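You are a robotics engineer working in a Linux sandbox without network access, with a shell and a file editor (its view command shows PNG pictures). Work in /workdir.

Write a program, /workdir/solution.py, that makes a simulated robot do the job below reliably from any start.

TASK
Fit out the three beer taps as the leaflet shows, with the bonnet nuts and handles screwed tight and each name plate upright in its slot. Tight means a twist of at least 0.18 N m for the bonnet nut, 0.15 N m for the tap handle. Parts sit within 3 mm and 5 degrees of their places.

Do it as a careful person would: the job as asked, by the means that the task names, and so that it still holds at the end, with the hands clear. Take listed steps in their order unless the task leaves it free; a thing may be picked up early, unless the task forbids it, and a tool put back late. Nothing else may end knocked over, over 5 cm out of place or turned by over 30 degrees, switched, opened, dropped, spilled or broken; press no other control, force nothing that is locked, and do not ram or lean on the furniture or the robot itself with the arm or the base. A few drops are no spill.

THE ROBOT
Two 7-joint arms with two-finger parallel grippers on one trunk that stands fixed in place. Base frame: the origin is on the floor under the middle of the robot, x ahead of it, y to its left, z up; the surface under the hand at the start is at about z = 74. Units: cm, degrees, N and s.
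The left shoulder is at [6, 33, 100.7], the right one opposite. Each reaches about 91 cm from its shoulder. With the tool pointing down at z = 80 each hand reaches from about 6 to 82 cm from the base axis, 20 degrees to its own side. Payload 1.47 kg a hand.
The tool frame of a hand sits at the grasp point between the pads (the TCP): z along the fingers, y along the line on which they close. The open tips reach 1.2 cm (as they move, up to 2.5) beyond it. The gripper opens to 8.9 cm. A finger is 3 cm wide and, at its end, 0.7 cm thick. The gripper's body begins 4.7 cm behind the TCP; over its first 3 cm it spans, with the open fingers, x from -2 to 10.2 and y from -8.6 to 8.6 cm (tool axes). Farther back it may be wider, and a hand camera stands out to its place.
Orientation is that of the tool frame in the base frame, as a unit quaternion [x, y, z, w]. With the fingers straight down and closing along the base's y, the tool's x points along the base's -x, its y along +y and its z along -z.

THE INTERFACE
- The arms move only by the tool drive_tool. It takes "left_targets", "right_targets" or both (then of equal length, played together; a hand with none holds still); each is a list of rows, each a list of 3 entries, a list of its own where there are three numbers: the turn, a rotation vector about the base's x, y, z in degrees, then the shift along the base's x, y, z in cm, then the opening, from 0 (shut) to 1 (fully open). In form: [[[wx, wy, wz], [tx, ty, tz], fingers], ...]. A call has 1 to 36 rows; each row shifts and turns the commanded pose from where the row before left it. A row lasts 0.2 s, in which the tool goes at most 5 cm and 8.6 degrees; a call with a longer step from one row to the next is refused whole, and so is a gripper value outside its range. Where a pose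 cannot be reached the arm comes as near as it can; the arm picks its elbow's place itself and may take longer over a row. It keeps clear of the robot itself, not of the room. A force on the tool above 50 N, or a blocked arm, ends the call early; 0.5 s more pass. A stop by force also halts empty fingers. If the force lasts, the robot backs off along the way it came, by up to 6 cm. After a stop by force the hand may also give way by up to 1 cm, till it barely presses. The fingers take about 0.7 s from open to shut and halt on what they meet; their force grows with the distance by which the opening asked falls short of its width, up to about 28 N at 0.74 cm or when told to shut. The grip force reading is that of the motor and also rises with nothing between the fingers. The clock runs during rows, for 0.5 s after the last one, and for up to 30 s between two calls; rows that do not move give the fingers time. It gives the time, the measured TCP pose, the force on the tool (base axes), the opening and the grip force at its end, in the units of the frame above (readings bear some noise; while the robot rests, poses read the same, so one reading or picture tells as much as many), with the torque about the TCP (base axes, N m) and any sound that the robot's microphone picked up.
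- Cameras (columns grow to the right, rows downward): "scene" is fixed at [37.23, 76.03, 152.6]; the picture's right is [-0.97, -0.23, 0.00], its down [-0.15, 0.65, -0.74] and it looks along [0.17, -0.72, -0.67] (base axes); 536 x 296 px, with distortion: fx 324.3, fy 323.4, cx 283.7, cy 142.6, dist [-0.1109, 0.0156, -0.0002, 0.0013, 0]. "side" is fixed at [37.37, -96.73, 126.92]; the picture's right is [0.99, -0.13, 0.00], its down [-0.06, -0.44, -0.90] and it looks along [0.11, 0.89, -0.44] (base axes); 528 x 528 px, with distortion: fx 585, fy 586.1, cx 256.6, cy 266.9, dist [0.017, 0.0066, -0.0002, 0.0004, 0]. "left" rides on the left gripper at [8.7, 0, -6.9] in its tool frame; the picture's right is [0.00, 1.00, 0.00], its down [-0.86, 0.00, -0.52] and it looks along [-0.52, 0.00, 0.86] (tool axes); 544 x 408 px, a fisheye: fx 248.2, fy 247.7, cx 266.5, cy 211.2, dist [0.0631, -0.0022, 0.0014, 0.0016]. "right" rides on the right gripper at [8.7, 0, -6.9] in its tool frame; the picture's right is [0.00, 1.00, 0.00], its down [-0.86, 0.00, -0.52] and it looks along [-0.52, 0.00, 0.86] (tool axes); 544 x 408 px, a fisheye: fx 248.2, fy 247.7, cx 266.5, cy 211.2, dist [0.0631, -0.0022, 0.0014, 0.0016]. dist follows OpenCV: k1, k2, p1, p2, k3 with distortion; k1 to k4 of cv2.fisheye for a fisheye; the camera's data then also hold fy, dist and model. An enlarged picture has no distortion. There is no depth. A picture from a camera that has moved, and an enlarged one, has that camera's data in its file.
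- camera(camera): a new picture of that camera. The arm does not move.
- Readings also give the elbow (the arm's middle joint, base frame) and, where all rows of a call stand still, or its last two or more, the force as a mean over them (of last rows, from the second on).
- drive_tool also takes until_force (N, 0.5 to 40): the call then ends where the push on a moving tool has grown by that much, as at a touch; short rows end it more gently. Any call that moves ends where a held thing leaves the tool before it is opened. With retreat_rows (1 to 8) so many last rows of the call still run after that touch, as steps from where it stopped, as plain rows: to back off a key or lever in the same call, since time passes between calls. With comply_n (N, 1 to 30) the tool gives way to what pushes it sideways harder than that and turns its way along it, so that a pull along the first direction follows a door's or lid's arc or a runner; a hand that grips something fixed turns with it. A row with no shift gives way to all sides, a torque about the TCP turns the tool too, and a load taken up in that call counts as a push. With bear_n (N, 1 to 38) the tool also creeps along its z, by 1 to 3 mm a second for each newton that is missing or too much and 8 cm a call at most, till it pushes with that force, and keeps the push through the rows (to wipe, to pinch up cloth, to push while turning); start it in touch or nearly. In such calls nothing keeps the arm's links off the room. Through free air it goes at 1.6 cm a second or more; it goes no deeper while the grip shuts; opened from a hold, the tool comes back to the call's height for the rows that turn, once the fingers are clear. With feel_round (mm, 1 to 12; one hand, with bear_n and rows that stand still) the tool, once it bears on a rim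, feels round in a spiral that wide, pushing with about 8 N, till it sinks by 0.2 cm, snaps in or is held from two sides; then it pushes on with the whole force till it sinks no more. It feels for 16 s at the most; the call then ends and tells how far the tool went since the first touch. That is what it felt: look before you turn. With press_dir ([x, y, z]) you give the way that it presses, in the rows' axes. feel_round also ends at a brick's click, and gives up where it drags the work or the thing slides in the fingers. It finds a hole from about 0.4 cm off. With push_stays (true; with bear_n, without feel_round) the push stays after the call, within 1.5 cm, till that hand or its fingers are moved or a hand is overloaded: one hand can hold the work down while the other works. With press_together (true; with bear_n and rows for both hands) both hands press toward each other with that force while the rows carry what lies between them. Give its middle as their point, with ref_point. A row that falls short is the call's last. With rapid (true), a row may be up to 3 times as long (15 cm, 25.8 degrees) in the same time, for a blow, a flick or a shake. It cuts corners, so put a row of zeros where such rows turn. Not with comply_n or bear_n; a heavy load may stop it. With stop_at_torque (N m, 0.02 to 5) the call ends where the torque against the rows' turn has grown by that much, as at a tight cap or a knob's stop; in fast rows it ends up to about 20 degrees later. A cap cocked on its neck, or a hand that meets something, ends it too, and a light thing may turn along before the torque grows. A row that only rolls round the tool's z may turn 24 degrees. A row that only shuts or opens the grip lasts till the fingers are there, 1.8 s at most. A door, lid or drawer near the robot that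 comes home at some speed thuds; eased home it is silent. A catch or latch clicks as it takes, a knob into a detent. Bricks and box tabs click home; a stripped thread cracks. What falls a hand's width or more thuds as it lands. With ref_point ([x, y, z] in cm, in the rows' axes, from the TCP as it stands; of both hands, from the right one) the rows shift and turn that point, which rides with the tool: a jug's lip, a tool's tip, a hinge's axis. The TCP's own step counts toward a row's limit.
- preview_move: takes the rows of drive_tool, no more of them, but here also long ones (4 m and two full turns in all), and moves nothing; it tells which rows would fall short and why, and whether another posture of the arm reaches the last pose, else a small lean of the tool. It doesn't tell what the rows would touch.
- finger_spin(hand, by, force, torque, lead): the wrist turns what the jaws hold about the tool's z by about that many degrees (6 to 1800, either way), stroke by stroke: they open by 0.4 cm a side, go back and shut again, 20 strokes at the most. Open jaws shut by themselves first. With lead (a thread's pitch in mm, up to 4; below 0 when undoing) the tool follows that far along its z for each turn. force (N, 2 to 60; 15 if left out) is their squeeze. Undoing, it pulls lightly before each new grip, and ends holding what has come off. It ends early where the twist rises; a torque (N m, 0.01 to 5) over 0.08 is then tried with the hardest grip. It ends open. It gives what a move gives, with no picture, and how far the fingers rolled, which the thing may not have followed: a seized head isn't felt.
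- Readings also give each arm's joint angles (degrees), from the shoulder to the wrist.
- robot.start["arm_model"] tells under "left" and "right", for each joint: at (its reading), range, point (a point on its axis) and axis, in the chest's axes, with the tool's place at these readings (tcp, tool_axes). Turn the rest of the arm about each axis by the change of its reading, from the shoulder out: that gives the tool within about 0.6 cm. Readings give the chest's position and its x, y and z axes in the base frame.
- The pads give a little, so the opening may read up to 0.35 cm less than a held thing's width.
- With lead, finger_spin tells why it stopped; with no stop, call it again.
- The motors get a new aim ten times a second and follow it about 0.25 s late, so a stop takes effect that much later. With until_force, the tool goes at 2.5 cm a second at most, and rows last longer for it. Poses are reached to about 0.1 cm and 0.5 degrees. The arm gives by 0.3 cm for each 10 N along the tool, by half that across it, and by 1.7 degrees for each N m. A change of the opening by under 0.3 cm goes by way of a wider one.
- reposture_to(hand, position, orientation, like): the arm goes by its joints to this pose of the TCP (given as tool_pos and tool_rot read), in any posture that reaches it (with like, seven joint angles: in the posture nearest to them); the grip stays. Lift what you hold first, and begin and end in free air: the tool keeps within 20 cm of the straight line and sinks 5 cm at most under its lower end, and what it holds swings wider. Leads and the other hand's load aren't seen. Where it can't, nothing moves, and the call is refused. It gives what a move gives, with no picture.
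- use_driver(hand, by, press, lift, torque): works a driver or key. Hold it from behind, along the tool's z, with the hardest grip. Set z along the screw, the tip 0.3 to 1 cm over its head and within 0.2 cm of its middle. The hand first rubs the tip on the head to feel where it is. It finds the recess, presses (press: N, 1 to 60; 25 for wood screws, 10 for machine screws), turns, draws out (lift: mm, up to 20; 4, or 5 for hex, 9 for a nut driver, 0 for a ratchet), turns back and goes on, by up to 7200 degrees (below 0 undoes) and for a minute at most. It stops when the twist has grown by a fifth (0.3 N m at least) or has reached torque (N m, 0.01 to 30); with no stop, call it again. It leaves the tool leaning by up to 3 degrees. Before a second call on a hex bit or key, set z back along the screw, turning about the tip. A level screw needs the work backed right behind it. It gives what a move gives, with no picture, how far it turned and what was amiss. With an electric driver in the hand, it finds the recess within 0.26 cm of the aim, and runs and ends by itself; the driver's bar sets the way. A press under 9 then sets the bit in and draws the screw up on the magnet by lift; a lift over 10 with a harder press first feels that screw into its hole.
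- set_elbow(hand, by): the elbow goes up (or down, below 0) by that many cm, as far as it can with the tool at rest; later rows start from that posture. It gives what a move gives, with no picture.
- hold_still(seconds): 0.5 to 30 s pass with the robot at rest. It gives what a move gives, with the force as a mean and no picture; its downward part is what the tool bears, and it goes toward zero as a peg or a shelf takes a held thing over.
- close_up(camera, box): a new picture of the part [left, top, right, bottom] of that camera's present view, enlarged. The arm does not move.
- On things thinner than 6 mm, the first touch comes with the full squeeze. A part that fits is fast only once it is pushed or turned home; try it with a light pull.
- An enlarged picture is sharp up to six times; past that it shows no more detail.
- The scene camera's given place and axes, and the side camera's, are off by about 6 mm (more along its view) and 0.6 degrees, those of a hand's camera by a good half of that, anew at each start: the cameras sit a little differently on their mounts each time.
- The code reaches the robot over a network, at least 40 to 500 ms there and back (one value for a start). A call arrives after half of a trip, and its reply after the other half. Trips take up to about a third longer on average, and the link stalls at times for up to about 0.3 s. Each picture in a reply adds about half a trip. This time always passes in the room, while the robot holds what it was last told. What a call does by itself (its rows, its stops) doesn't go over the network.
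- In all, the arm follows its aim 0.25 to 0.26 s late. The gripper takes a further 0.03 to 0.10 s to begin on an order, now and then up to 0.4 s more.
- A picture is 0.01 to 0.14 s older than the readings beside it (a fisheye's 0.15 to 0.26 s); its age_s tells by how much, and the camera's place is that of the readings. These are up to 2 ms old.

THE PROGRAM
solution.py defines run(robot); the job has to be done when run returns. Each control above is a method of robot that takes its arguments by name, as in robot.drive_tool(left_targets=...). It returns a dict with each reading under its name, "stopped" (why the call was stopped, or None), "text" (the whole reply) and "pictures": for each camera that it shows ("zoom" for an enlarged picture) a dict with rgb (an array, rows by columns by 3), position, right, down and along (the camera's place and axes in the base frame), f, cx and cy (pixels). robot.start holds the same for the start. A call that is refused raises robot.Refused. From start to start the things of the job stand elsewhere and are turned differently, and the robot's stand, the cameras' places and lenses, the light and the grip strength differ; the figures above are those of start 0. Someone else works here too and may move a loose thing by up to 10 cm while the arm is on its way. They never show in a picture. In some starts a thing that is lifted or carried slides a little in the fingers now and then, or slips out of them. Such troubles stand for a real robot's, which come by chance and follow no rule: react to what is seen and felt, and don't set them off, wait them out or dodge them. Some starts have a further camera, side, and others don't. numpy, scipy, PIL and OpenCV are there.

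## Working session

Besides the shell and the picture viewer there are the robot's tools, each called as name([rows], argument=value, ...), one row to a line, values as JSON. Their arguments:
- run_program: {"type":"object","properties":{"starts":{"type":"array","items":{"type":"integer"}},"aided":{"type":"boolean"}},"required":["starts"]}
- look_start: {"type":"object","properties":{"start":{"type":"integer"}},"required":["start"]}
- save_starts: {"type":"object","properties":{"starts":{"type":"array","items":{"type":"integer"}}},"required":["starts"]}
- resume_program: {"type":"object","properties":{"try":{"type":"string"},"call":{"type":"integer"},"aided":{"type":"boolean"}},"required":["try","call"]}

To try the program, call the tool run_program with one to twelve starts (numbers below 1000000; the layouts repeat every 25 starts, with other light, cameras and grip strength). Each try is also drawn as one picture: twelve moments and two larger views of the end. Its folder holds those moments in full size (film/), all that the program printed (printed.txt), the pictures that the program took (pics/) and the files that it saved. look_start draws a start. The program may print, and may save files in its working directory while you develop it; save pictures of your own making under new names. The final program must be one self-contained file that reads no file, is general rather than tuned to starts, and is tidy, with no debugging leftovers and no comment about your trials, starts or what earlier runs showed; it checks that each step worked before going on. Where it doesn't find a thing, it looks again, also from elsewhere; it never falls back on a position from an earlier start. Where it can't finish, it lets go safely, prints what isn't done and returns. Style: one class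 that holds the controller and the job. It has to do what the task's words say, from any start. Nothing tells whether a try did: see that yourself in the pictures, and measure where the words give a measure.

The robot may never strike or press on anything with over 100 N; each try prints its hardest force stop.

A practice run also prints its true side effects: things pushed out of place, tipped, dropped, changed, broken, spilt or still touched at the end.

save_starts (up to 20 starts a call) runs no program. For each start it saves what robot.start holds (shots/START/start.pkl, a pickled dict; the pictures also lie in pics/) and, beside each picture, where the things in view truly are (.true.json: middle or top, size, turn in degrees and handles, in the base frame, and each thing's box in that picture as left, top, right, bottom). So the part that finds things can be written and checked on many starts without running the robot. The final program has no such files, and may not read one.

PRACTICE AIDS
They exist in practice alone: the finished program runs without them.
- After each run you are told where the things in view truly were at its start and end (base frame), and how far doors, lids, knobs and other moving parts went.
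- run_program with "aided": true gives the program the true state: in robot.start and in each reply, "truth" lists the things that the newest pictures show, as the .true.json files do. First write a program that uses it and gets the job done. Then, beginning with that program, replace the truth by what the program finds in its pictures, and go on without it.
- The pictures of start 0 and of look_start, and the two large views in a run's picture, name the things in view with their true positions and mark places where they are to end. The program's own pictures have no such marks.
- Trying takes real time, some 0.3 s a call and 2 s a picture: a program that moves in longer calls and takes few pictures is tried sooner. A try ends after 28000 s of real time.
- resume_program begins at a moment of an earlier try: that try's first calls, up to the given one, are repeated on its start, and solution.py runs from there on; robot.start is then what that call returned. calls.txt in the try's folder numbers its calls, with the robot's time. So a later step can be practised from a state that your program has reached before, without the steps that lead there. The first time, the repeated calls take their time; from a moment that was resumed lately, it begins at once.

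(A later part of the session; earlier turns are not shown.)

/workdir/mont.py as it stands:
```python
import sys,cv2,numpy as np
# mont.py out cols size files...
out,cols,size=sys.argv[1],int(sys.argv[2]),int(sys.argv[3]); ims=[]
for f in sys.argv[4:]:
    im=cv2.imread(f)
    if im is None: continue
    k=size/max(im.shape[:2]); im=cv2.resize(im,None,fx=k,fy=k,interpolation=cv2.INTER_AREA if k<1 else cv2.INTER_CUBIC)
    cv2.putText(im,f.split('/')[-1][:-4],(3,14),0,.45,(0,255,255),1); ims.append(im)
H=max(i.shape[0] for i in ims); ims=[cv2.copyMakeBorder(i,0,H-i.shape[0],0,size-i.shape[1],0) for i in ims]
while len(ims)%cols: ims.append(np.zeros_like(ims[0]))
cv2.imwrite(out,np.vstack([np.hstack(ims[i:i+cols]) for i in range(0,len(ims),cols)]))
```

```bash
cd /workdir; d=$(ls -d runs/*_start0|tail -1); head -24 $d/printed.txt; tail -3 $d/calls.txt;  python3 mont.py pics/m.png 3 400 $d/[abc].png
```

```text
start 201.8 [ 0.01  0.15 96.69] [ -0.5   0.7 -81. ] F [-0.3, 0.9, -1.0] T [-0.01, -0.03, 0.01] 2.75 27.7 118.3 
    [56.9, 11.6, 92.0] -75.0 1 [87.2, 96.8]
feel 218.8 [ 0.15  0.16 94.46] [ -0.2   0.2 -81.2] F [0.1, -1.6, 0.0] T [0.04, -0.03, 0.02] 2.71 28.1 118.1 nd): it sank and bears again, or is held from two sides; the comm
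['the left tool went since the first touch: [0.11, 0.04, -2.01]', 'stopped in row 2 (left hand): it sank and bears again, or is held from two sides; the commanded pose is now the measured one']
    [56.9, 11.4, 89.9] -74.0 5 [85.0, 94.8]
stroke 270 224.0 [ 0.14  0.16 94.29] [-0.5  0.   8.7] F [-0.5, 0.5, 2.6] T [-0.11, -0.01, -0.04] 2.71 11.8 -144.4 
[]
    [56.8, 11.1, 89.8] 18.0 1 [85.0, 94.6]
stroke 540 232.9 [ 0.11  0.19 94.07] [-0.5 -0.1  8.8] F [-1.0, -1.1, 2.6] T [-0.04, -0.03, 0.01] 2.72 10.7 -143.2 
[]
    [57.0, 11.2, 89.9] 110.0 4 [85.0, 94.7]
stroke 810 241.8 [ 0.13  0.15 93.86] [-0.6 -0.1  8.9] F [-0.4, -1.0, -0.1] T [-0.1, -0.02, 0.04] 2.71 10.9 -142.5 
[]
    [57.0, 11.2, 89.9] -160.0 3 [85.0, 94.7]
stroke 1080 250.8 [ 0.19  0.18 93.69] [-0.3  0.   8.8] F [0.0, -1.5, 1.9] T [-0.06, -0.02, -0.02] 2.74 10.7 -142.0 
stroke 1350 259.4 [ 0.15  0.18 93.53] [-0.5  0.2  8.6] F [-0.5, -1.0, 1.0] T [-0.12, -0.01, 0.01] 2.72 10.5 -142.0 
stroke 1620 267.9 [ 0.16  0.16 93.41] [-0.6 -0.1  8.7] F [0.0, -1.5, 3.3] T [-0.1, -0.03, 0.04] 2.72 10.5 -141.6 
stroke 1890 276.1 [ 0.14  0.13 93.26] [-0.6  0.   8.7] F [-1.4, 0.0, 3.2] T [-0.03, -0.01, -0.01] 2.74 10.8 -141.5 
stroke 2160 284.9 [ 0.16  0.21 93.04] [-0.3 -0.1  8.8] F [0.0, -0.7, 0.3] T [-0.02, -0.01, 0.0] 2.71 10.8 -141.0 
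stroke 2430 293.7 [ 0.2   0.21 92.89] [-0.5 -0.1  8.7] F [-1.3, -0.3, 3.9] T [0.01, -0.02, 0.05] 2.73 10.8 -141.1 
stroke 2700 302.5 [ 0.12  0.21 92.72] [-0.3 -0.2  8.6] F [0.5, -2.7, 1.1] T [-0.1, 0.0, -0.04] 2.72 10.8 -141.0 
stroke 2970 311.0 [ 0.16  0.19 92.61] [-0.2 -0.1  8.8] F [0.2, -0.2, 0.6] T [0.0, -0.02, 0.02] 2.69 10.9 -140.7 
stroke 3240 319.5 [ 0.23  0.2  92.52] [-0.5  0.   8.7] F [0.5, -1.5, 2.1] T [0.02, -0.01, 0.02] 2.75 10.6 -140.8 
stroke 3510 328.5 [ 0.13  0.14 92.38] [-0.3 -0.1  8.9] F [0.2, 0.1, 0.0] T [0.02, -0.04, 0.0] 2.7 10.7 -140.5 
152 383.5 s drive_tool
153 384.7 s drive_tool
154 384.9 s close_up
```

View /workdir/pics/m.png

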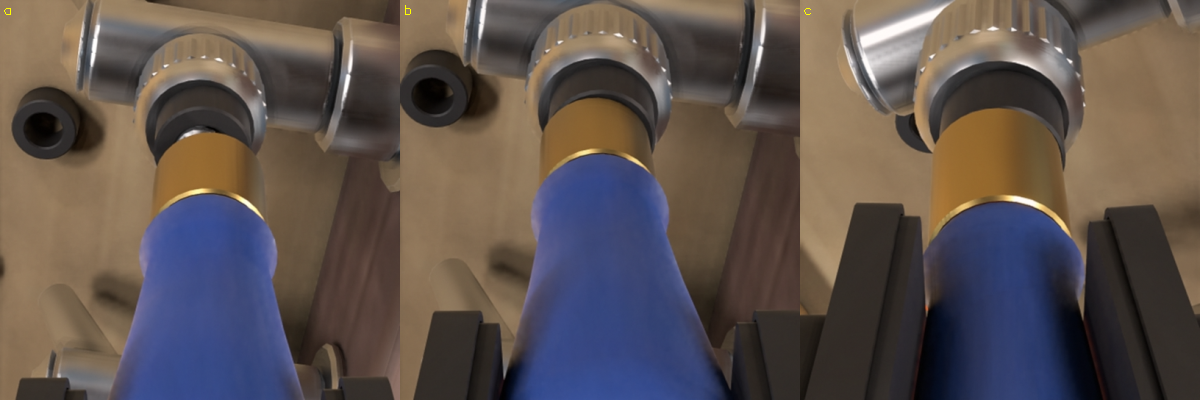

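```bash
cd /workdir; ls; cat lib.py; cat solution.py; ls runs
```

```text
__pycache__
fit.py
g1.pkl
g2.pkl
geo1.py
geo2.py
lay.py
lay.txt
lib.py
mont.py
pics
runs
shots
solution.py
start0
tri.py
import numpy as np, cv2, pickle, time
from scipy.spatial.transform import Rotation as Rot
DOWN=Rot.from_quat([0,1,0,0])
def ori(yaw=0,tilt=0,roll=0):
    # yaw about base z, tilt about tool y (positive: fingers point forward at yaw 0)
    return Rot.from_euler('z',yaw,degrees=True)*Rot.from_euler('y',-tilt,degrees=True)*Rot.from_euler('x',roll,degrees=True)*DOWN
def camR(p): return np.array([p['right'],p['down'],p['along']],float)
def project(p,X):
    X=np.asarray(X,float); c=(X-np.array(p['position']))@camR(p).T
    if p.get('model')=='fisheye':
        r=np.hypot(c[...,0],c[...,1]); t=np.arctan2(r,c[...,2]); k=p['dist']
        td=t*(1+k[0]*t**2+k[1]*t**4+k[2]*t**6+k[3]*t**8); s=td/np.maximum(r,1e-9)
        x,y=c[...,0]*s,c[...,1]*s
    else:
        x,y=c[...,0]/c[...,2],c[...,1]/c[...,2]
        if p.get('model')=='radial':
            k1,k2,p1,p2,k3=p['dist']; r2=x*x+y*y; s=1+k1*r2+k2*r2**2+k3*r2**3
            x,y=x*s+2*p1*x*y+p2*(r2+2*x*x),y*s+p1*(r2+2*y*y)+2*p2*x*y
    return np.stack([p['f']*x+p['cx'],p.get('fy',p['f'])*y+p['cy']],-1)
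class Dev:
    def __init__(s,robot):
        s.r=robot; s.last=robot.start; s.log=[]; s.op={h:min(1,robot.start[h+'_opening']/8.88) for h in('left','right')}
        s.fish={h:robot.start['pictures'].get(h) for h in('left','right')}
        if s.fish['left'] is None:
            for h in ('left','right'): s.fish[h]=robot.camera(camera=h)['pictures'][h]
    def pose(s,h): return np.array(s.last[h+'_tool_pos'],float),Rot.from_quat(s.last[h+'_tool_rot'])
    def upd(s,r):
        if 'left_tool_pos' in r: s.last=r
        return r
    def move(s,h,p,R=None,op=None,step=4.5,turn=8.,**kw):
        p0,R0=s.pose(h); R=R0 if R is None else R
        if op is not None: s.op[h]=op
        d=np.array(p,float)-p0; w=(R*R0.inv()).as_rotvec(degrees=True)
        n=int(max(1,np.ceil(np.linalg.norm(d)/step),np.ceil(np.linalg.norm(w)/turn)))
        rows=[[list(w/n),list(d/n),s.op[h]]]*n
        for i in range(0,n,36): r=s.upd(s.r.drive_tool(**{h+'_targets':rows[i:i+36]},**kw))
        return r
    def grip(s,h,op):
        s.op[h]=op; return s.upd(s.r.drive_tool(**{h+'_targets':[[[0,0,0],[0,0,0],op]]}))
    def cam(s,h):
        p,R=s.pose(h); c=dict(s.fish[h]); c['position']=p+R.apply([8.65,0,-6.95])
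        c['right']=R.apply([0,1,0]); c['down']=R.apply([-.8555,0,-.5178]); c['along']=R.apply([-.5178,0,.8555]); return c
    def keep(s,name,h,pic):
        s.log.append(dict(name=name,hand=h,pic=pic,state={k:v for k,v in s.last.items() if k not in('pictures','arm_model')}))
        cv2.imwrite(name+'.png',pic['rgb'][...,::-1]); return pic
    def shot(s,h,name):
        r=s.upd(s.r.camera(camera=h)); return s.keep(name,h,r['pictures'][h])
    def zoom(s,h,X,half,name):
        c=s.cam(h) if h in('left','right') else s.r.start['pictures'][h]
        u,v=project(c,X); H,W=c['rgb'].shape[:2]
        u=np.clip(u,half,W-half); v=np.clip(v,half,H-half)
        r=s.upd(s.r.close_up(camera=h,box=[int(u-half),int(v-half),int(u+half),int(v+half)]))
        return s.keep(name,h,r['pictures']['zoom'])
    def save(s): pickle.dump(s.log,open('log.pkl','wb'))
    def show(s,h,tag=''):
        l=s.last; print(tag,'t',l['clock'],l[h+'_tool_pos'],l[h+'_tool_rot'],'F',l[h+'_force'],'T',l[h+'_wrist_torque'],'op',l[h+'_opening'],l[h+'_gripper_force'],'J',l[h+'_joint angles'],l['stopped'])
def unproject(p,uv):
    uv=np.asarray(uv,float); x=(uv[...,0]-p['cx'])/p['f']; y=(uv[...,1]-p['cy'])/p.get('fy',p['f'])
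    if p.get('model')=='fisheye':
        td=np.hypot(x,y); t=td.copy(); k=p['dist']
        for _ in range(10): t=td/(1+k[0]*t**2+k[1]*t**4+k[2]*t**6+k[3]*t**8)
        s=np.sin(t)/np.maximum(td,1e-9); d=np.stack([x*s,y*s,np.cos(t)],-1)
    else:
        if p.get('model')=='radial':
            k1,k2,p1,p2,k3=p['dist']; x0,y0=x,y
            for _ in range(10):
                r2=x*x+y*y; s=1+k1*r2+k2*r2**2; x=(x0-2*p1*x*y-p2*(r2+2*x*x))/s; y=(y0-p1*(r2+2*y*y)-2*p2*x*y)/s
        d=np.stack([x,y,np.ones_like(x)],-1)
    d=d@camR(p); return d/np.linalg.norm(d,axis=-1,keepdims=True)
def triang(obs):
    A=np.zeros((3,3));b=np.zeros(3)
    for p,uv in obs:
        d=unproject(p,uv); M=np.eye(3)-np.outer(d,d); A+=M;b+=M@np.array(p['position'])
    X=np.linalg.solve(A,b); return X.round(2),[(project(p,X)-uv).round(1) for p,uv in obs]
def onz(p,uv,z):
    d=unproject(p,uv); o=np.array(p['position']); return o+d*((z-o[2])/d[...,2])[...,None]
def ortho(p,z,x0,x1,y0,y1,k):
    X,Y=np.meshgrid(np.arange(x1,x0,-1/k),np.arange(y1,y0,-1/k),indexing='ij')
    uv=project(p,np.stack([X,Y,np.full_like(X,z)],-1)).astype(np.float32)
    return cv2.remap(p['rgb'],uv[...,0],uv[...,1],cv2.INTER_CUBIC)
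def loadpic(f):
    import json
    p=json.load(open(f+'.json')); p['rgb']=cv2.imread(f+'.png')[...,::-1].copy(); return p
def _go(d,h,p,R=None,op=None,fix=2):
    d.move(h,p,R,op)
    for i in range(fix):
        d.upd(d.r.hold_still(seconds=.5))
        p0,R0=d.pose(h); e=np.array(p)-p0
        if np.linalg.norm(e)<.025: break
        d.move(h,p,R)
def _down(d,h,dz,step=.1,f=3,**kw):
    n=int(np.ceil(dz/step))
    while n>0:
        r=d.upd(d.r.drive_tool(**{h+'_targets':[[[0,0,0],[0,0,-step],d.op[h]]]*min(n,36)},until_force=f,**kw)); n-=36
        if r['stopped']: break
    return r
Dev.go=_go; Dev.down=_down
import sys,os; sys.path.insert(0,'/workdir')
from lib import *
np.set_printoptions(suppress=True)
def run(robot):
    d=Dev(robot); h='left'; t0=time.time(); d.op[h]=0
    Z=[0,0,0]
    def drive(rows,**kw):
        r=d.upd(robot.drive_tool(left_targets=rows,**kw)); d.op[h]=rows[-1][2]; return r
    def msg(r): return [l for l in r['text'].split('\n') if not l.startswith(('left_','right_','chest','clock','left joints'))]
    def st(tag):
        p,Rr=d.pose(h); l=d.last; print(tag,l['clock'],(p-L).round(2),(Rr*DOWN.inv()).as_rotvec(degrees=True).round(1),'F',l['left_force'],'T',l['left_wrist_torque'],l['left_opening'],l['left_gripper_force'],l['left_joint angles'][6],'' if not l['stopped'] else l['stopped'][25:90])
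    def tr():
        for t in robot.camera(camera='scene')['truth']:
            if t['name'] in('tap handle',) and t['centre'][2]>85: print('   ',t['centre'],t['yaw'],t['tilt'],t['foot_top_z'])
    L=np.array([56.95,11.06,0])
    st('start'); d.zoom(h,L+[0,0,87],45,'a'); tr()
    r=drive([[Z,Z,0]]*2,bear_n=5,feel_round=2); st('feel'); print(msg(r)); d.zoom(h,L+[0,0,87],45,'b'); tr()
    tot=0
    op_open=3.7/8.88; op_shut=2.3/8.88
    for i in range(18):
        r=drive([[Z,Z,op_shut]]*3+[[[0,0,-22.5],[0,0,0],op_shut]]*12,stop_at_torque=.12,bear_n=2); tot+=270
        st(f'stroke {tot}')
        if i<3: print(msg(r)); tr()
        if r['stopped']: break
        drive([[Z,Z,op_open]]*2+[[[0,0,22.5],Z,op_open]]*12)
    print('real',time.time()-t0); tr()
    for i in range(8):
        r=drive([[[0,0,-2],Z,0]]*2); st('creep')
        if abs(r['left_wrist_torque'][2])>.25: break
    d.zoom(h,L+[0,0,86],45,'c')
    d.save()
002_start1
004_start1
005_start0
006_start0
007_start0
008_start0
009_start0
010_start0
011_start0
012_start0
013_start0
014_start0
```

```bash
cd /workdir; cat fit.py; cat geo2.py | head -120; cat mont.py
```

```text
from lib import *
from scipy.optimize import least_squares
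from scipy.ndimage import map_coordinates, gaussian_filter1d
def corrected(p,c):
    q=dict(p); R=camR(p); q['position']=np.array(p['position'])+np.asarray(c[:3])@R
    R2=Rot.from_rotvec(np.radians(c[3:6])).as_matrix().T@R
    q['right'],q['down'],q['along']=R2; return q
def circle(c,r,n=40):
    a=np.arange(n)*2*np.pi/n; o=np.stack([np.cos(a),np.sin(a),0*a],1)
    return np.asarray(c)+r*o,np.stack([-o[:,1],o[:,0],0*a],1)
def seg(a,b,n):
    a,b=np.array(a,float),np.array(b,float); t=(np.arange(n)+.5)/n
    return a+t[:,None]*(b-a),np.tile((b-a)/np.linalg.norm(b-a),(n,1))
def rect(c,hx,hy,nx,ny):
    q=[np.array(c)+[sx*hx,sy*hy,0] for sx,sy in((1,-1),(1,1),(-1,1),(-1,-1))]
    s=[seg(q[i],q[(i+1)%4],ny if i%2==0 else nx) for i in range(4)]
    return np.vstack([a for a,b in s]),np.vstack([b for a,b in s])
def place(cur,x,y,yaw):
    R=Rot.from_euler('z',yaw,degrees=True); return R.apply(cur[0])+[x,y,0],R.apply(cur[1])
def edges(p,P,T,reach,sign=0):
    uv=project(p,P); t=project(p,P+.01*T)-uv; t/=np.linalg.norm(t,axis=1,keepdims=True)+1e-12
    n=np.stack([-t[:,1],t[:,0]],1)   # outward for ccw curves seen from above
    s=np.arange(-reach-2,reach+2.01,.5)
    im=p['rgb'].astype(np.float32)
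    g=(uv[:,None,None]+s[None,:,None,None]*n[:,None,None]+np.array([-1.5,0,1.5])[None,None,:,None]*t[:,None,None]).astype(np.float32)
    prof=cv2.remap(im,g[...,0].reshape(len(P),-1),g[...,1].reshape(len(P),-1),cv2.INTER_CUBIC).reshape(len(P),len(s),3,3).mean(2)
    d=gaussian_filter1d(prof,1.5,axis=1,order=1)*2
    m=np.linalg.norm(d,axis=2)/np.sqrt(3) if sign==0 else np.maximum(sign*d.mean(2),0)
    m2=m*np.exp(-.5*(s/reach)**2); m2[:,:4]=0; m2[:,-4:]=0
    pk=(m>=np.roll(m,1,1))&(m>=np.roll(m,-1,1)); i=np.clip(np.argmax(m2*pk,1),1,len(s)-2); k=np.arange(len(P))
    a,b,c=m[k,i-1],m[k,i],m[k,i+1]; off=s[i]+.25*(a-c)/np.minimum(a-2*b+c,-1e-6)
    H,W=im.shape[:2]; ok=(uv[:,0]>reach)&(uv[:,0]<W-reach)&(uv[:,1]>reach)&(uv[:,1]<H-reach)&(b>1.2)&(np.abs(off)<=reach)&((P-p['position'])@p['along']>0)
    return uv+off[:,None]*n,n,ok*np.minimum(b/6,1)
def run_fit(g,free,views,model,reaches,prior={}):
    names=list(free)
    for reach in reaches:
        obs=[]
        for vn,p in views.items():
            q=corrected(p,[g[f'c{i}'] for i in range(6)])
            obs.append({k:edges(q,P,T,max(2,reach*p['f']/1000),sg) for k,(P,T,sg) in model(g,vn,q).items()})
        def res(x,split=False):
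            h=dict(g); h.update(zip(names,x)); out={}
            for (vn,p),o in zip(views.items(),obs):
                q=corrected(p,[h[f'c{i}'] for i in range(6)])
                for k,(P,T,sg) in model(h,vn,q).items():
                    uv,n,w=o[k]; out[vn,k]=(np.nan_to_num(((project(q,P)-uv)*n).sum(1))*w,w)
            if split: return out
            return np.concatenate([v[0] for v in out.values()]+[[(h[k]-m)/s*.1 for k,(m,s) in prior.items()]])
        r=least_squares(res,[g[k] for k in names],loss='cauchy',f_scale=max(.5,reach/10),max_nfev=12)
        g.update(zip(names,r.x))
    return g,res(r.x,True)
def draw(g,p,vn,model,k=1):
    q=corrected(p,[g[f'c{i}'] for i in range(6)]); im=cv2.resize(p['rgb'][...,::-1],None,fx=k,fy=k,interpolation=cv2.INTER_CUBIC)
    for P,T,sg in model(g,vn,q).values():
        for u in project(q,P):
            if np.abs(u).max()<5000: cv2.circle(im,tuple(int(v) for v in ((u+.5)*k-.5)*16),12,(0,255,0),-1,cv2.LINE_AA,4)
    return im
def sil(c,r,z0,z1,eye,n=8):
    v=np.array([c[0]-eye[0],c[1]-eye[1]]); d=np.linalg.norm(v); a=np.arctan2(v[1],v[0]); b=np.arccos(-min(r/d,.99))
    out=[]
    for s in(1,-1):
        x,y=c[0]+r*np.cos(a+s*b),c[1]+r*np.sin(a+s*b); out.append(seg([x,y,z1 if s>0 else z0],[x,y,z0 if s>0 else z1],n))
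    return np.vstack([o[0] for o in out]),np.vstack([o[1] for o in out])
def arc(c,r,eye,side,n=14,span=75):
    a=np.arctan2(c[1]-eye[1],c[0]-eye[0])+(0 if side>0 else np.pi)+np.radians(np.linspace(-span,span,n)); o=np.stack([np.cos(a),np.sin(a),0*a],1)
    return np.asarray(c)+r*o,np.stack([-o[:,1],o[:,0],0*a],1)
from fit import *
L={e['name']:e['pic'] for r in('007','008') for e in pickle.load(open(f'runs/{r}_start0/log.pkl','rb'))}
g1=pickle.load(open('g1.pkl','rb'))
g={f'c{i}':g1[f'c{i}'] for i in range(6)}
g.update(bx=64.85,by=1.05,ba=0,bw=2.75,bl=16.5,bz=84,dy=15.2,dr=.4,dz=85,dt=.27,dx=0,lx=-8,lz=86.9,lt=.38,lr=.475,sp=10,oz=82.9,orr=.95)
def model(g,vn,q):
    m={}; pl=lambda c:place(c,g['bx'],g['by'],g['ba']); W=lambda x,y,z:pl((np.array([[x,y,z]]),np.zeros((1,3))))[0][0]; eye=q['position']
    if vn in('w0','w1','w2','w3','w4','w5','a_dowel','b_dowel','c_dowel'):
        m['out']=(*pl(rect([0,0,g['bz']],g['bw'],g['bl'],20,80)),0)
        for i in(-1,1):
            c=W(g['dx'],i*g['dy'],g['dz'])
            m[f'ds{i}']=(*sil(c,g['dr'],84.1,84.6,eye),-1)
            m[f'dt{i}']=(*arc(c,g['dt'],eye,1,span=50),-1)
            m[f'db{i}']=(*arc([c[0],c[1],g['bz']],g['dr'],eye,-1),-1)
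    if vn in('z0','z1','z2','z3','z4','z5','a_lever','b_lever'):
        for i in ((1,) if 'lever' in vn else (0,)):
            c=W(g['lx'],i*g['sp'],g['lz'])
            m[f'lt{i}']=(*circle(c,g['lt']),0)
            if vn in('z1','z5','b_lever'):
                m[f'ls{i}']=(*sil(c,g['lr'],85,86.6,eye),0)
                m[f'os{i}']=(*sil(c,g['orr'],82,82.7,eye),0)
    if vn in('w0','w1','w4'):
        for i in(-1,0,1):
            c=W(g['lx'],i*g['sp'],g['lz']); m[f'lt{i}']=(*circle(c,g['lt'],12),0)
    return m
views={k:v for k,v in L.items() if model(g,k,v)}
g,out=run_fit(g,['bx','by','ba','lz','dz'],views,model,[16,10])
g,out=run_fit(g,[k for k in g if k[0]!='c' and k!='oz'],views,model,[8,6,4])
print({k:round(float(v),3) for k,v in g.items()})
for vn in views:
    r=np.concatenate([v[0][v[1]>.5]/v[1][v[1]>.5] for k,v in out.items() if k[0]==vn]); print(vn,len(r),np.median(np.abs(r)).round(2),end='; ')
ims=[draw(g,L[n],n,model) for n in('w0','a_dowel','b_dowel','c_dowel','z1','z5','b_lever','a_lever','z4')]
cv2.imwrite('pics/m.png',np.vstack([np.hstack(ims[i:i+3]) for i in(0,3,6)]))
pickle.dump(g,open('g2.pkl','wb'))
import sys,cv2,numpy as np
# mont.py out cols size files...
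out,cols,size=sys.argv[1],int(sys.argv[2]),int(sys.argv[3]); ims=[]
for f in sys.argv[4:]:
    im=cv2.imread(f)
    if im is None: continue
    k=size/max(im.shape[:2]); im=cv2.resize(im,None,fx=k,fy=k,interpolation=cv2.INTER_AREA if k<1 else cv2.INTER_CUBIC)
    cv2.putText(im,f.split('/')[-1][:-4],(3,14),0,.45,(0,255,255),1); ims.append(im)
H=max(i.shape[0] for i in ims); ims=[cv2.copyMakeBorder(i,0,H-i.shape[0],0,size-i.shape[1],0) for i in ims]
while len(ims)%cols: ims.append(np.zeros_like(ims[0]))
cv2.imwrite(out,np.vstack([np.hstack(ims[i:i+cols]) for i in range(0,len(ims),cols)]))
```

```bash
cd /workdir; cat runs/014_start0/calls.txt | cut -c1-200 | sed -n '1,140p' | awk 'NR<12 || NR>85'; cat runs/014_start0/printed.txt | cut -c1-260 | head -50; ls runs/014_start0
```

```text
1 1.9 s drive_tool
2 4.6 s drive_tool
3 6.2 s drive_tool
4 7.3 s hold_still
5 9.0 s drive_tool
6 10.3 s drive_tool
7 12.0 s drive_tool
8 13.2 s drive_tool
9 14.2 s drive_tool
10 15.1 s drive_tool
11 16.1 s drive_tool
86 174.4 s drive_tool
87 176.3 s drive_tool
88 177.4 s drive_tool
89 183.9 s drive_tool
90 184.9 s drive_tool
91 186.2 s drive_tool
92 186.5 s close_up
93 189.1 s drive_tool
94 190.4 s drive_tool
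95 191.8 s drive_tool
96 193.3 s drive_tool
97 197.2 s drive_tool
98 201.8 s drive_tool
99 202.1 s camera
100 202.5 s camera
101 202.8 s close_up
102 203.3 s camera
103 218.8 s drive_tool
104 219.1 s close_up
105 219.4 s camera
106 224.0 s drive_tool
107 224.3 s camera
108 228.1 s drive_tool
109 232.9 s drive_tool
110 233.2 s camera
111 237.1 s drive_tool
112 241.8 s drive_tool
113 242.0 s camera
114 245.8 s drive_tool
115 250.8 s drive_tool
116 254.5 s drive_tool
117 259.4 s drive_tool
118 263.2 s drive_tool
119 267.9 s drive_tool
120 271.8 s drive_tool
121 276.1 s drive_tool
122 279.8 s drive_tool
123 284.9 s drive_tool
124 288.8 s drive_tool
125 293.7 s drive_tool
126 297.4 s drive_tool
127 302.5 s drive_tool
128 306.3 s drive_tool
129 311.0 s drive_tool
130 314.8 s drive_tool
131 319.5 s drive_tool
132 323.2 s drive_tool
133 328.5 s drive_tool
134 332.3 s drive_tool
135 337.2 s drive_tool
136 340.9 s drive_tool
137 345.3 s drive_tool
138 349.2 s drive_tool
139 354.1 s drive_tool
140 357.8 s drive_tool
start 201.8 [ 0.01  0.15 96.69] [ -0.5   0.7 -81. ] F [-0.3, 0.9, -1.0] T [-0.01, -0.03, 0.01] 2.75 27.7 118.3 
    [56.9, 11.6, 92.0] -75.0 1 [87.2, 96.8]
feel 218.8 [ 0.15  0.16 94.46] [ -0.2   0.2 -81.2] F [0.1, -1.6, 0.0] T [0.04, -0.03, 0.02] 2.71 28.1 118.1 nd): it sank and bears again, or is held from two sides; the comm
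['the left tool went since the first touch: [0.11, 0.04, -2.01]', 'stopped in row 2 (left hand): it sank and bears again, or is held from two sides; the commanded pose is now the measured one']
    [56.9, 11.4, 89.9] -74.0 5 [85.0, 94.8]
stroke 270 224.0 [ 0.14  0.16 94.29] [-0.5  0.   8.7] F [-0.5, 0.5, 2.6] T [-0.11, -0.01, -0.04] 2.71 11.8 -144.4 
[]
    [56.8, 11.1, 89.8] 18.0 1 [85.0, 94.6]
stroke 540 232.9 [ 0.11  0.19 94.07] [-0.5 -0.1  8.8] F [-1.0, -1.1, 2.6] T [-0.04, -0.03, 0.01] 2.72 10.7 -143.2 
[]
    [57.0, 11.2, 89.9] 110.0 4 [85.0, 94.7]
stroke 810 241.8 [ 0.13  0.15 93.86] [-0.6 -0.1  8.9] F [-0.4, -1.0, -0.1] T [-0.1, -0.02, 0.04] 2.71 10.9 -142.5 
[]
    [57.0, 11.2, 89.9] -160.0 3 [85.0, 94.7]
stroke 1080 250.8 [ 0.19  0.18 93.69] [-0.3  0.   8.8] F [0.0, -1.5, 1.9] T [-0.06, -0.02, -0.02] 2.74 10.7 -142.0 
stroke 1350 259.4 [ 0.15  0.18 93.53] [-0.5  0.2  8.6] F [-0.5, -1.0, 1.0] T [-0.12, -0.01, 0.01] 2.72 10.5 -142.0 
stroke 1620 267.9 [ 0.16  0.16 93.41] [-0.6 -0.1  8.7] F [0.0, -1.5, 3.3] T [-0.1, -0.03, 0.04] 2.72 10.5 -141.6 
stroke 1890 276.1 [ 0.14  0.13 93.26] [-0.6  0.   8.7] F [-1.4, 0.0, 3.2] T [-0.03, -0.01, -0.01] 2.74 10.8 -141.5 
stroke 2160 284.9 [ 0.16  0.21 93.04] [-0.3 -0.1  8.8] F [0.0, -0.7, 0.3] T [-0.02, -0.01, 0.0] 2.71 10.8 -141.0 
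stroke 2430 293.7 [ 0.2   0.21 92.89] [-0.5 -0.1  8.7] F [-1.3, -0.3, 3.9] T [0.01, -0.02, 0.05] 2.73 10.8 -141.1 
stroke 2700 302.5 [ 0.12  0.21 92.72] [-0.3 -0.2  8.6] F [0.5, -2.7, 1.1] T [-0.1, 0.0, -0.04] 2.72 10.8 -141.0 
stroke 2970 311.0 [ 0.16  0.19 92.61] [-0.2 -0.1  8.8] F [0.2, -0.2, 0.6] T [0.0, -0.02, 0.02] 2.69 10.9 -140.7 
stroke 3240 319.5 [ 0.23  0.2  92.52] [-0.5  0.   8.7] F [0.5, -1.5, 2.1] T [0.02, -0.01, 0.02] 2.75 10.6 -140.8 
stroke 3510 328.5 [ 0.13  0.14 92.38] [-0.3 -0.1  8.9] F [0.2, 0.1, 0.0] T [0.02, -0.04, 0.0] 2.7 10.7 -140.5 
stroke 3780 337.2 [ 0.22  0.18 92.15] [-0.3 -0.1  8.8] F [-0.7, -0.8, 1.1] T [-0.05, 0.01, -0.02] 2.71 11.1 -140.5 
stroke 4050 345.3 [ 0.22  0.17 91.98] [-0.7  0.   8.8] F [-0.1, -1.7, 0.9] T [-0.1, -0.02, 0.0] 2.71 11.4 -140.6 
stroke 4320 354.1 [ 0.17  0.14 91.78] [-0.3 -0.1  8.7] F [-1.5, -2.9, 2.4] T [-0.11, 0.0, 0.01] 2.71 11.2 -140.3 
stroke 4590 362.8 [ 0.2   0.16 91.45] [-0.3  0.   8.7] F [-1.0, -2.3, 2.2] T [-0.03, -0.02, -0.02] 2.65 9.4 -140.2 
stroke 4860 371.4 [ 0.22  0.17 90.99] [-0.5 -0.3  8.7] F [-0.7, -0.8, 1.9] T [-0.01, -0.02, 0.03] 2.51 5.2 -140.0 
real 293.0306656360626
    [56.8, 11.0, 89.8] 130.0 0 [85.1, 94.6]
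creep 376.7 [ 0.13  0.19 90.9 ] [ -0.8   0.3 -85.4] F [-2.5, 0.5, 0.3] T [-0.01, 0.07, -0.01] 2.6 26.1 115.9 
creep 377.9 [ 0.11  0.23 90.95] [ -0.8   0.3 -89.1] F [-1.5, -0.7, 0.4] T [-0.05, 0.05, -0.01] 2.6 26.9 112.2 
creep 379.0 [ 0.14  0.23 90.94] [ -0.6   0.3 -92.9] F [-3.0, -1.8, 0.3] T [-0.07, 0.1, -0.01] 2.6 27.0 108.4 
creep 380.1 [ 0.16  0.19 90.94] [ -0.6   0.4 -97.2] F [-2.7, -1.0, 0.2] T [-0.01, 0.15, 0.02] 2.6 27.3 104.4 
creep 381.3 [ 0.19  0.19 90.96] [  -0.7    0.1 -101. ] F [-1.7, -1.5, 0.0] T [-0.05, 0.09, -0.01] 2.6 26.9 100.6 
creep 382.4 [ 0.2   0.21 90.95] [  -0.1    0.4 -105. ] F [-1.5, -0.6, -0.3] T [-0.01, 0.05, -0.03] 2.6 26.8 97.3 
creep 383.5 [ 0.21  0.22 90.94] [  -0.1    0.4 -109.1] F [0.6, 0.5, -0.3] T [-0.01, 0.03, -0.03] 2.6 26.3 93.3 
creep 384.7 [ 0.19  0.22 90.88] [  -0.1    0.4 -113.1] F [-1.0, -0.4, -0.6] T [0.01, 0.0, 0.01] 2.6 26.5 89.4 
a.png
b.png
c.png
calls.txt
film
film.png
log.pkl
pics
printed.txt
solution.py
```

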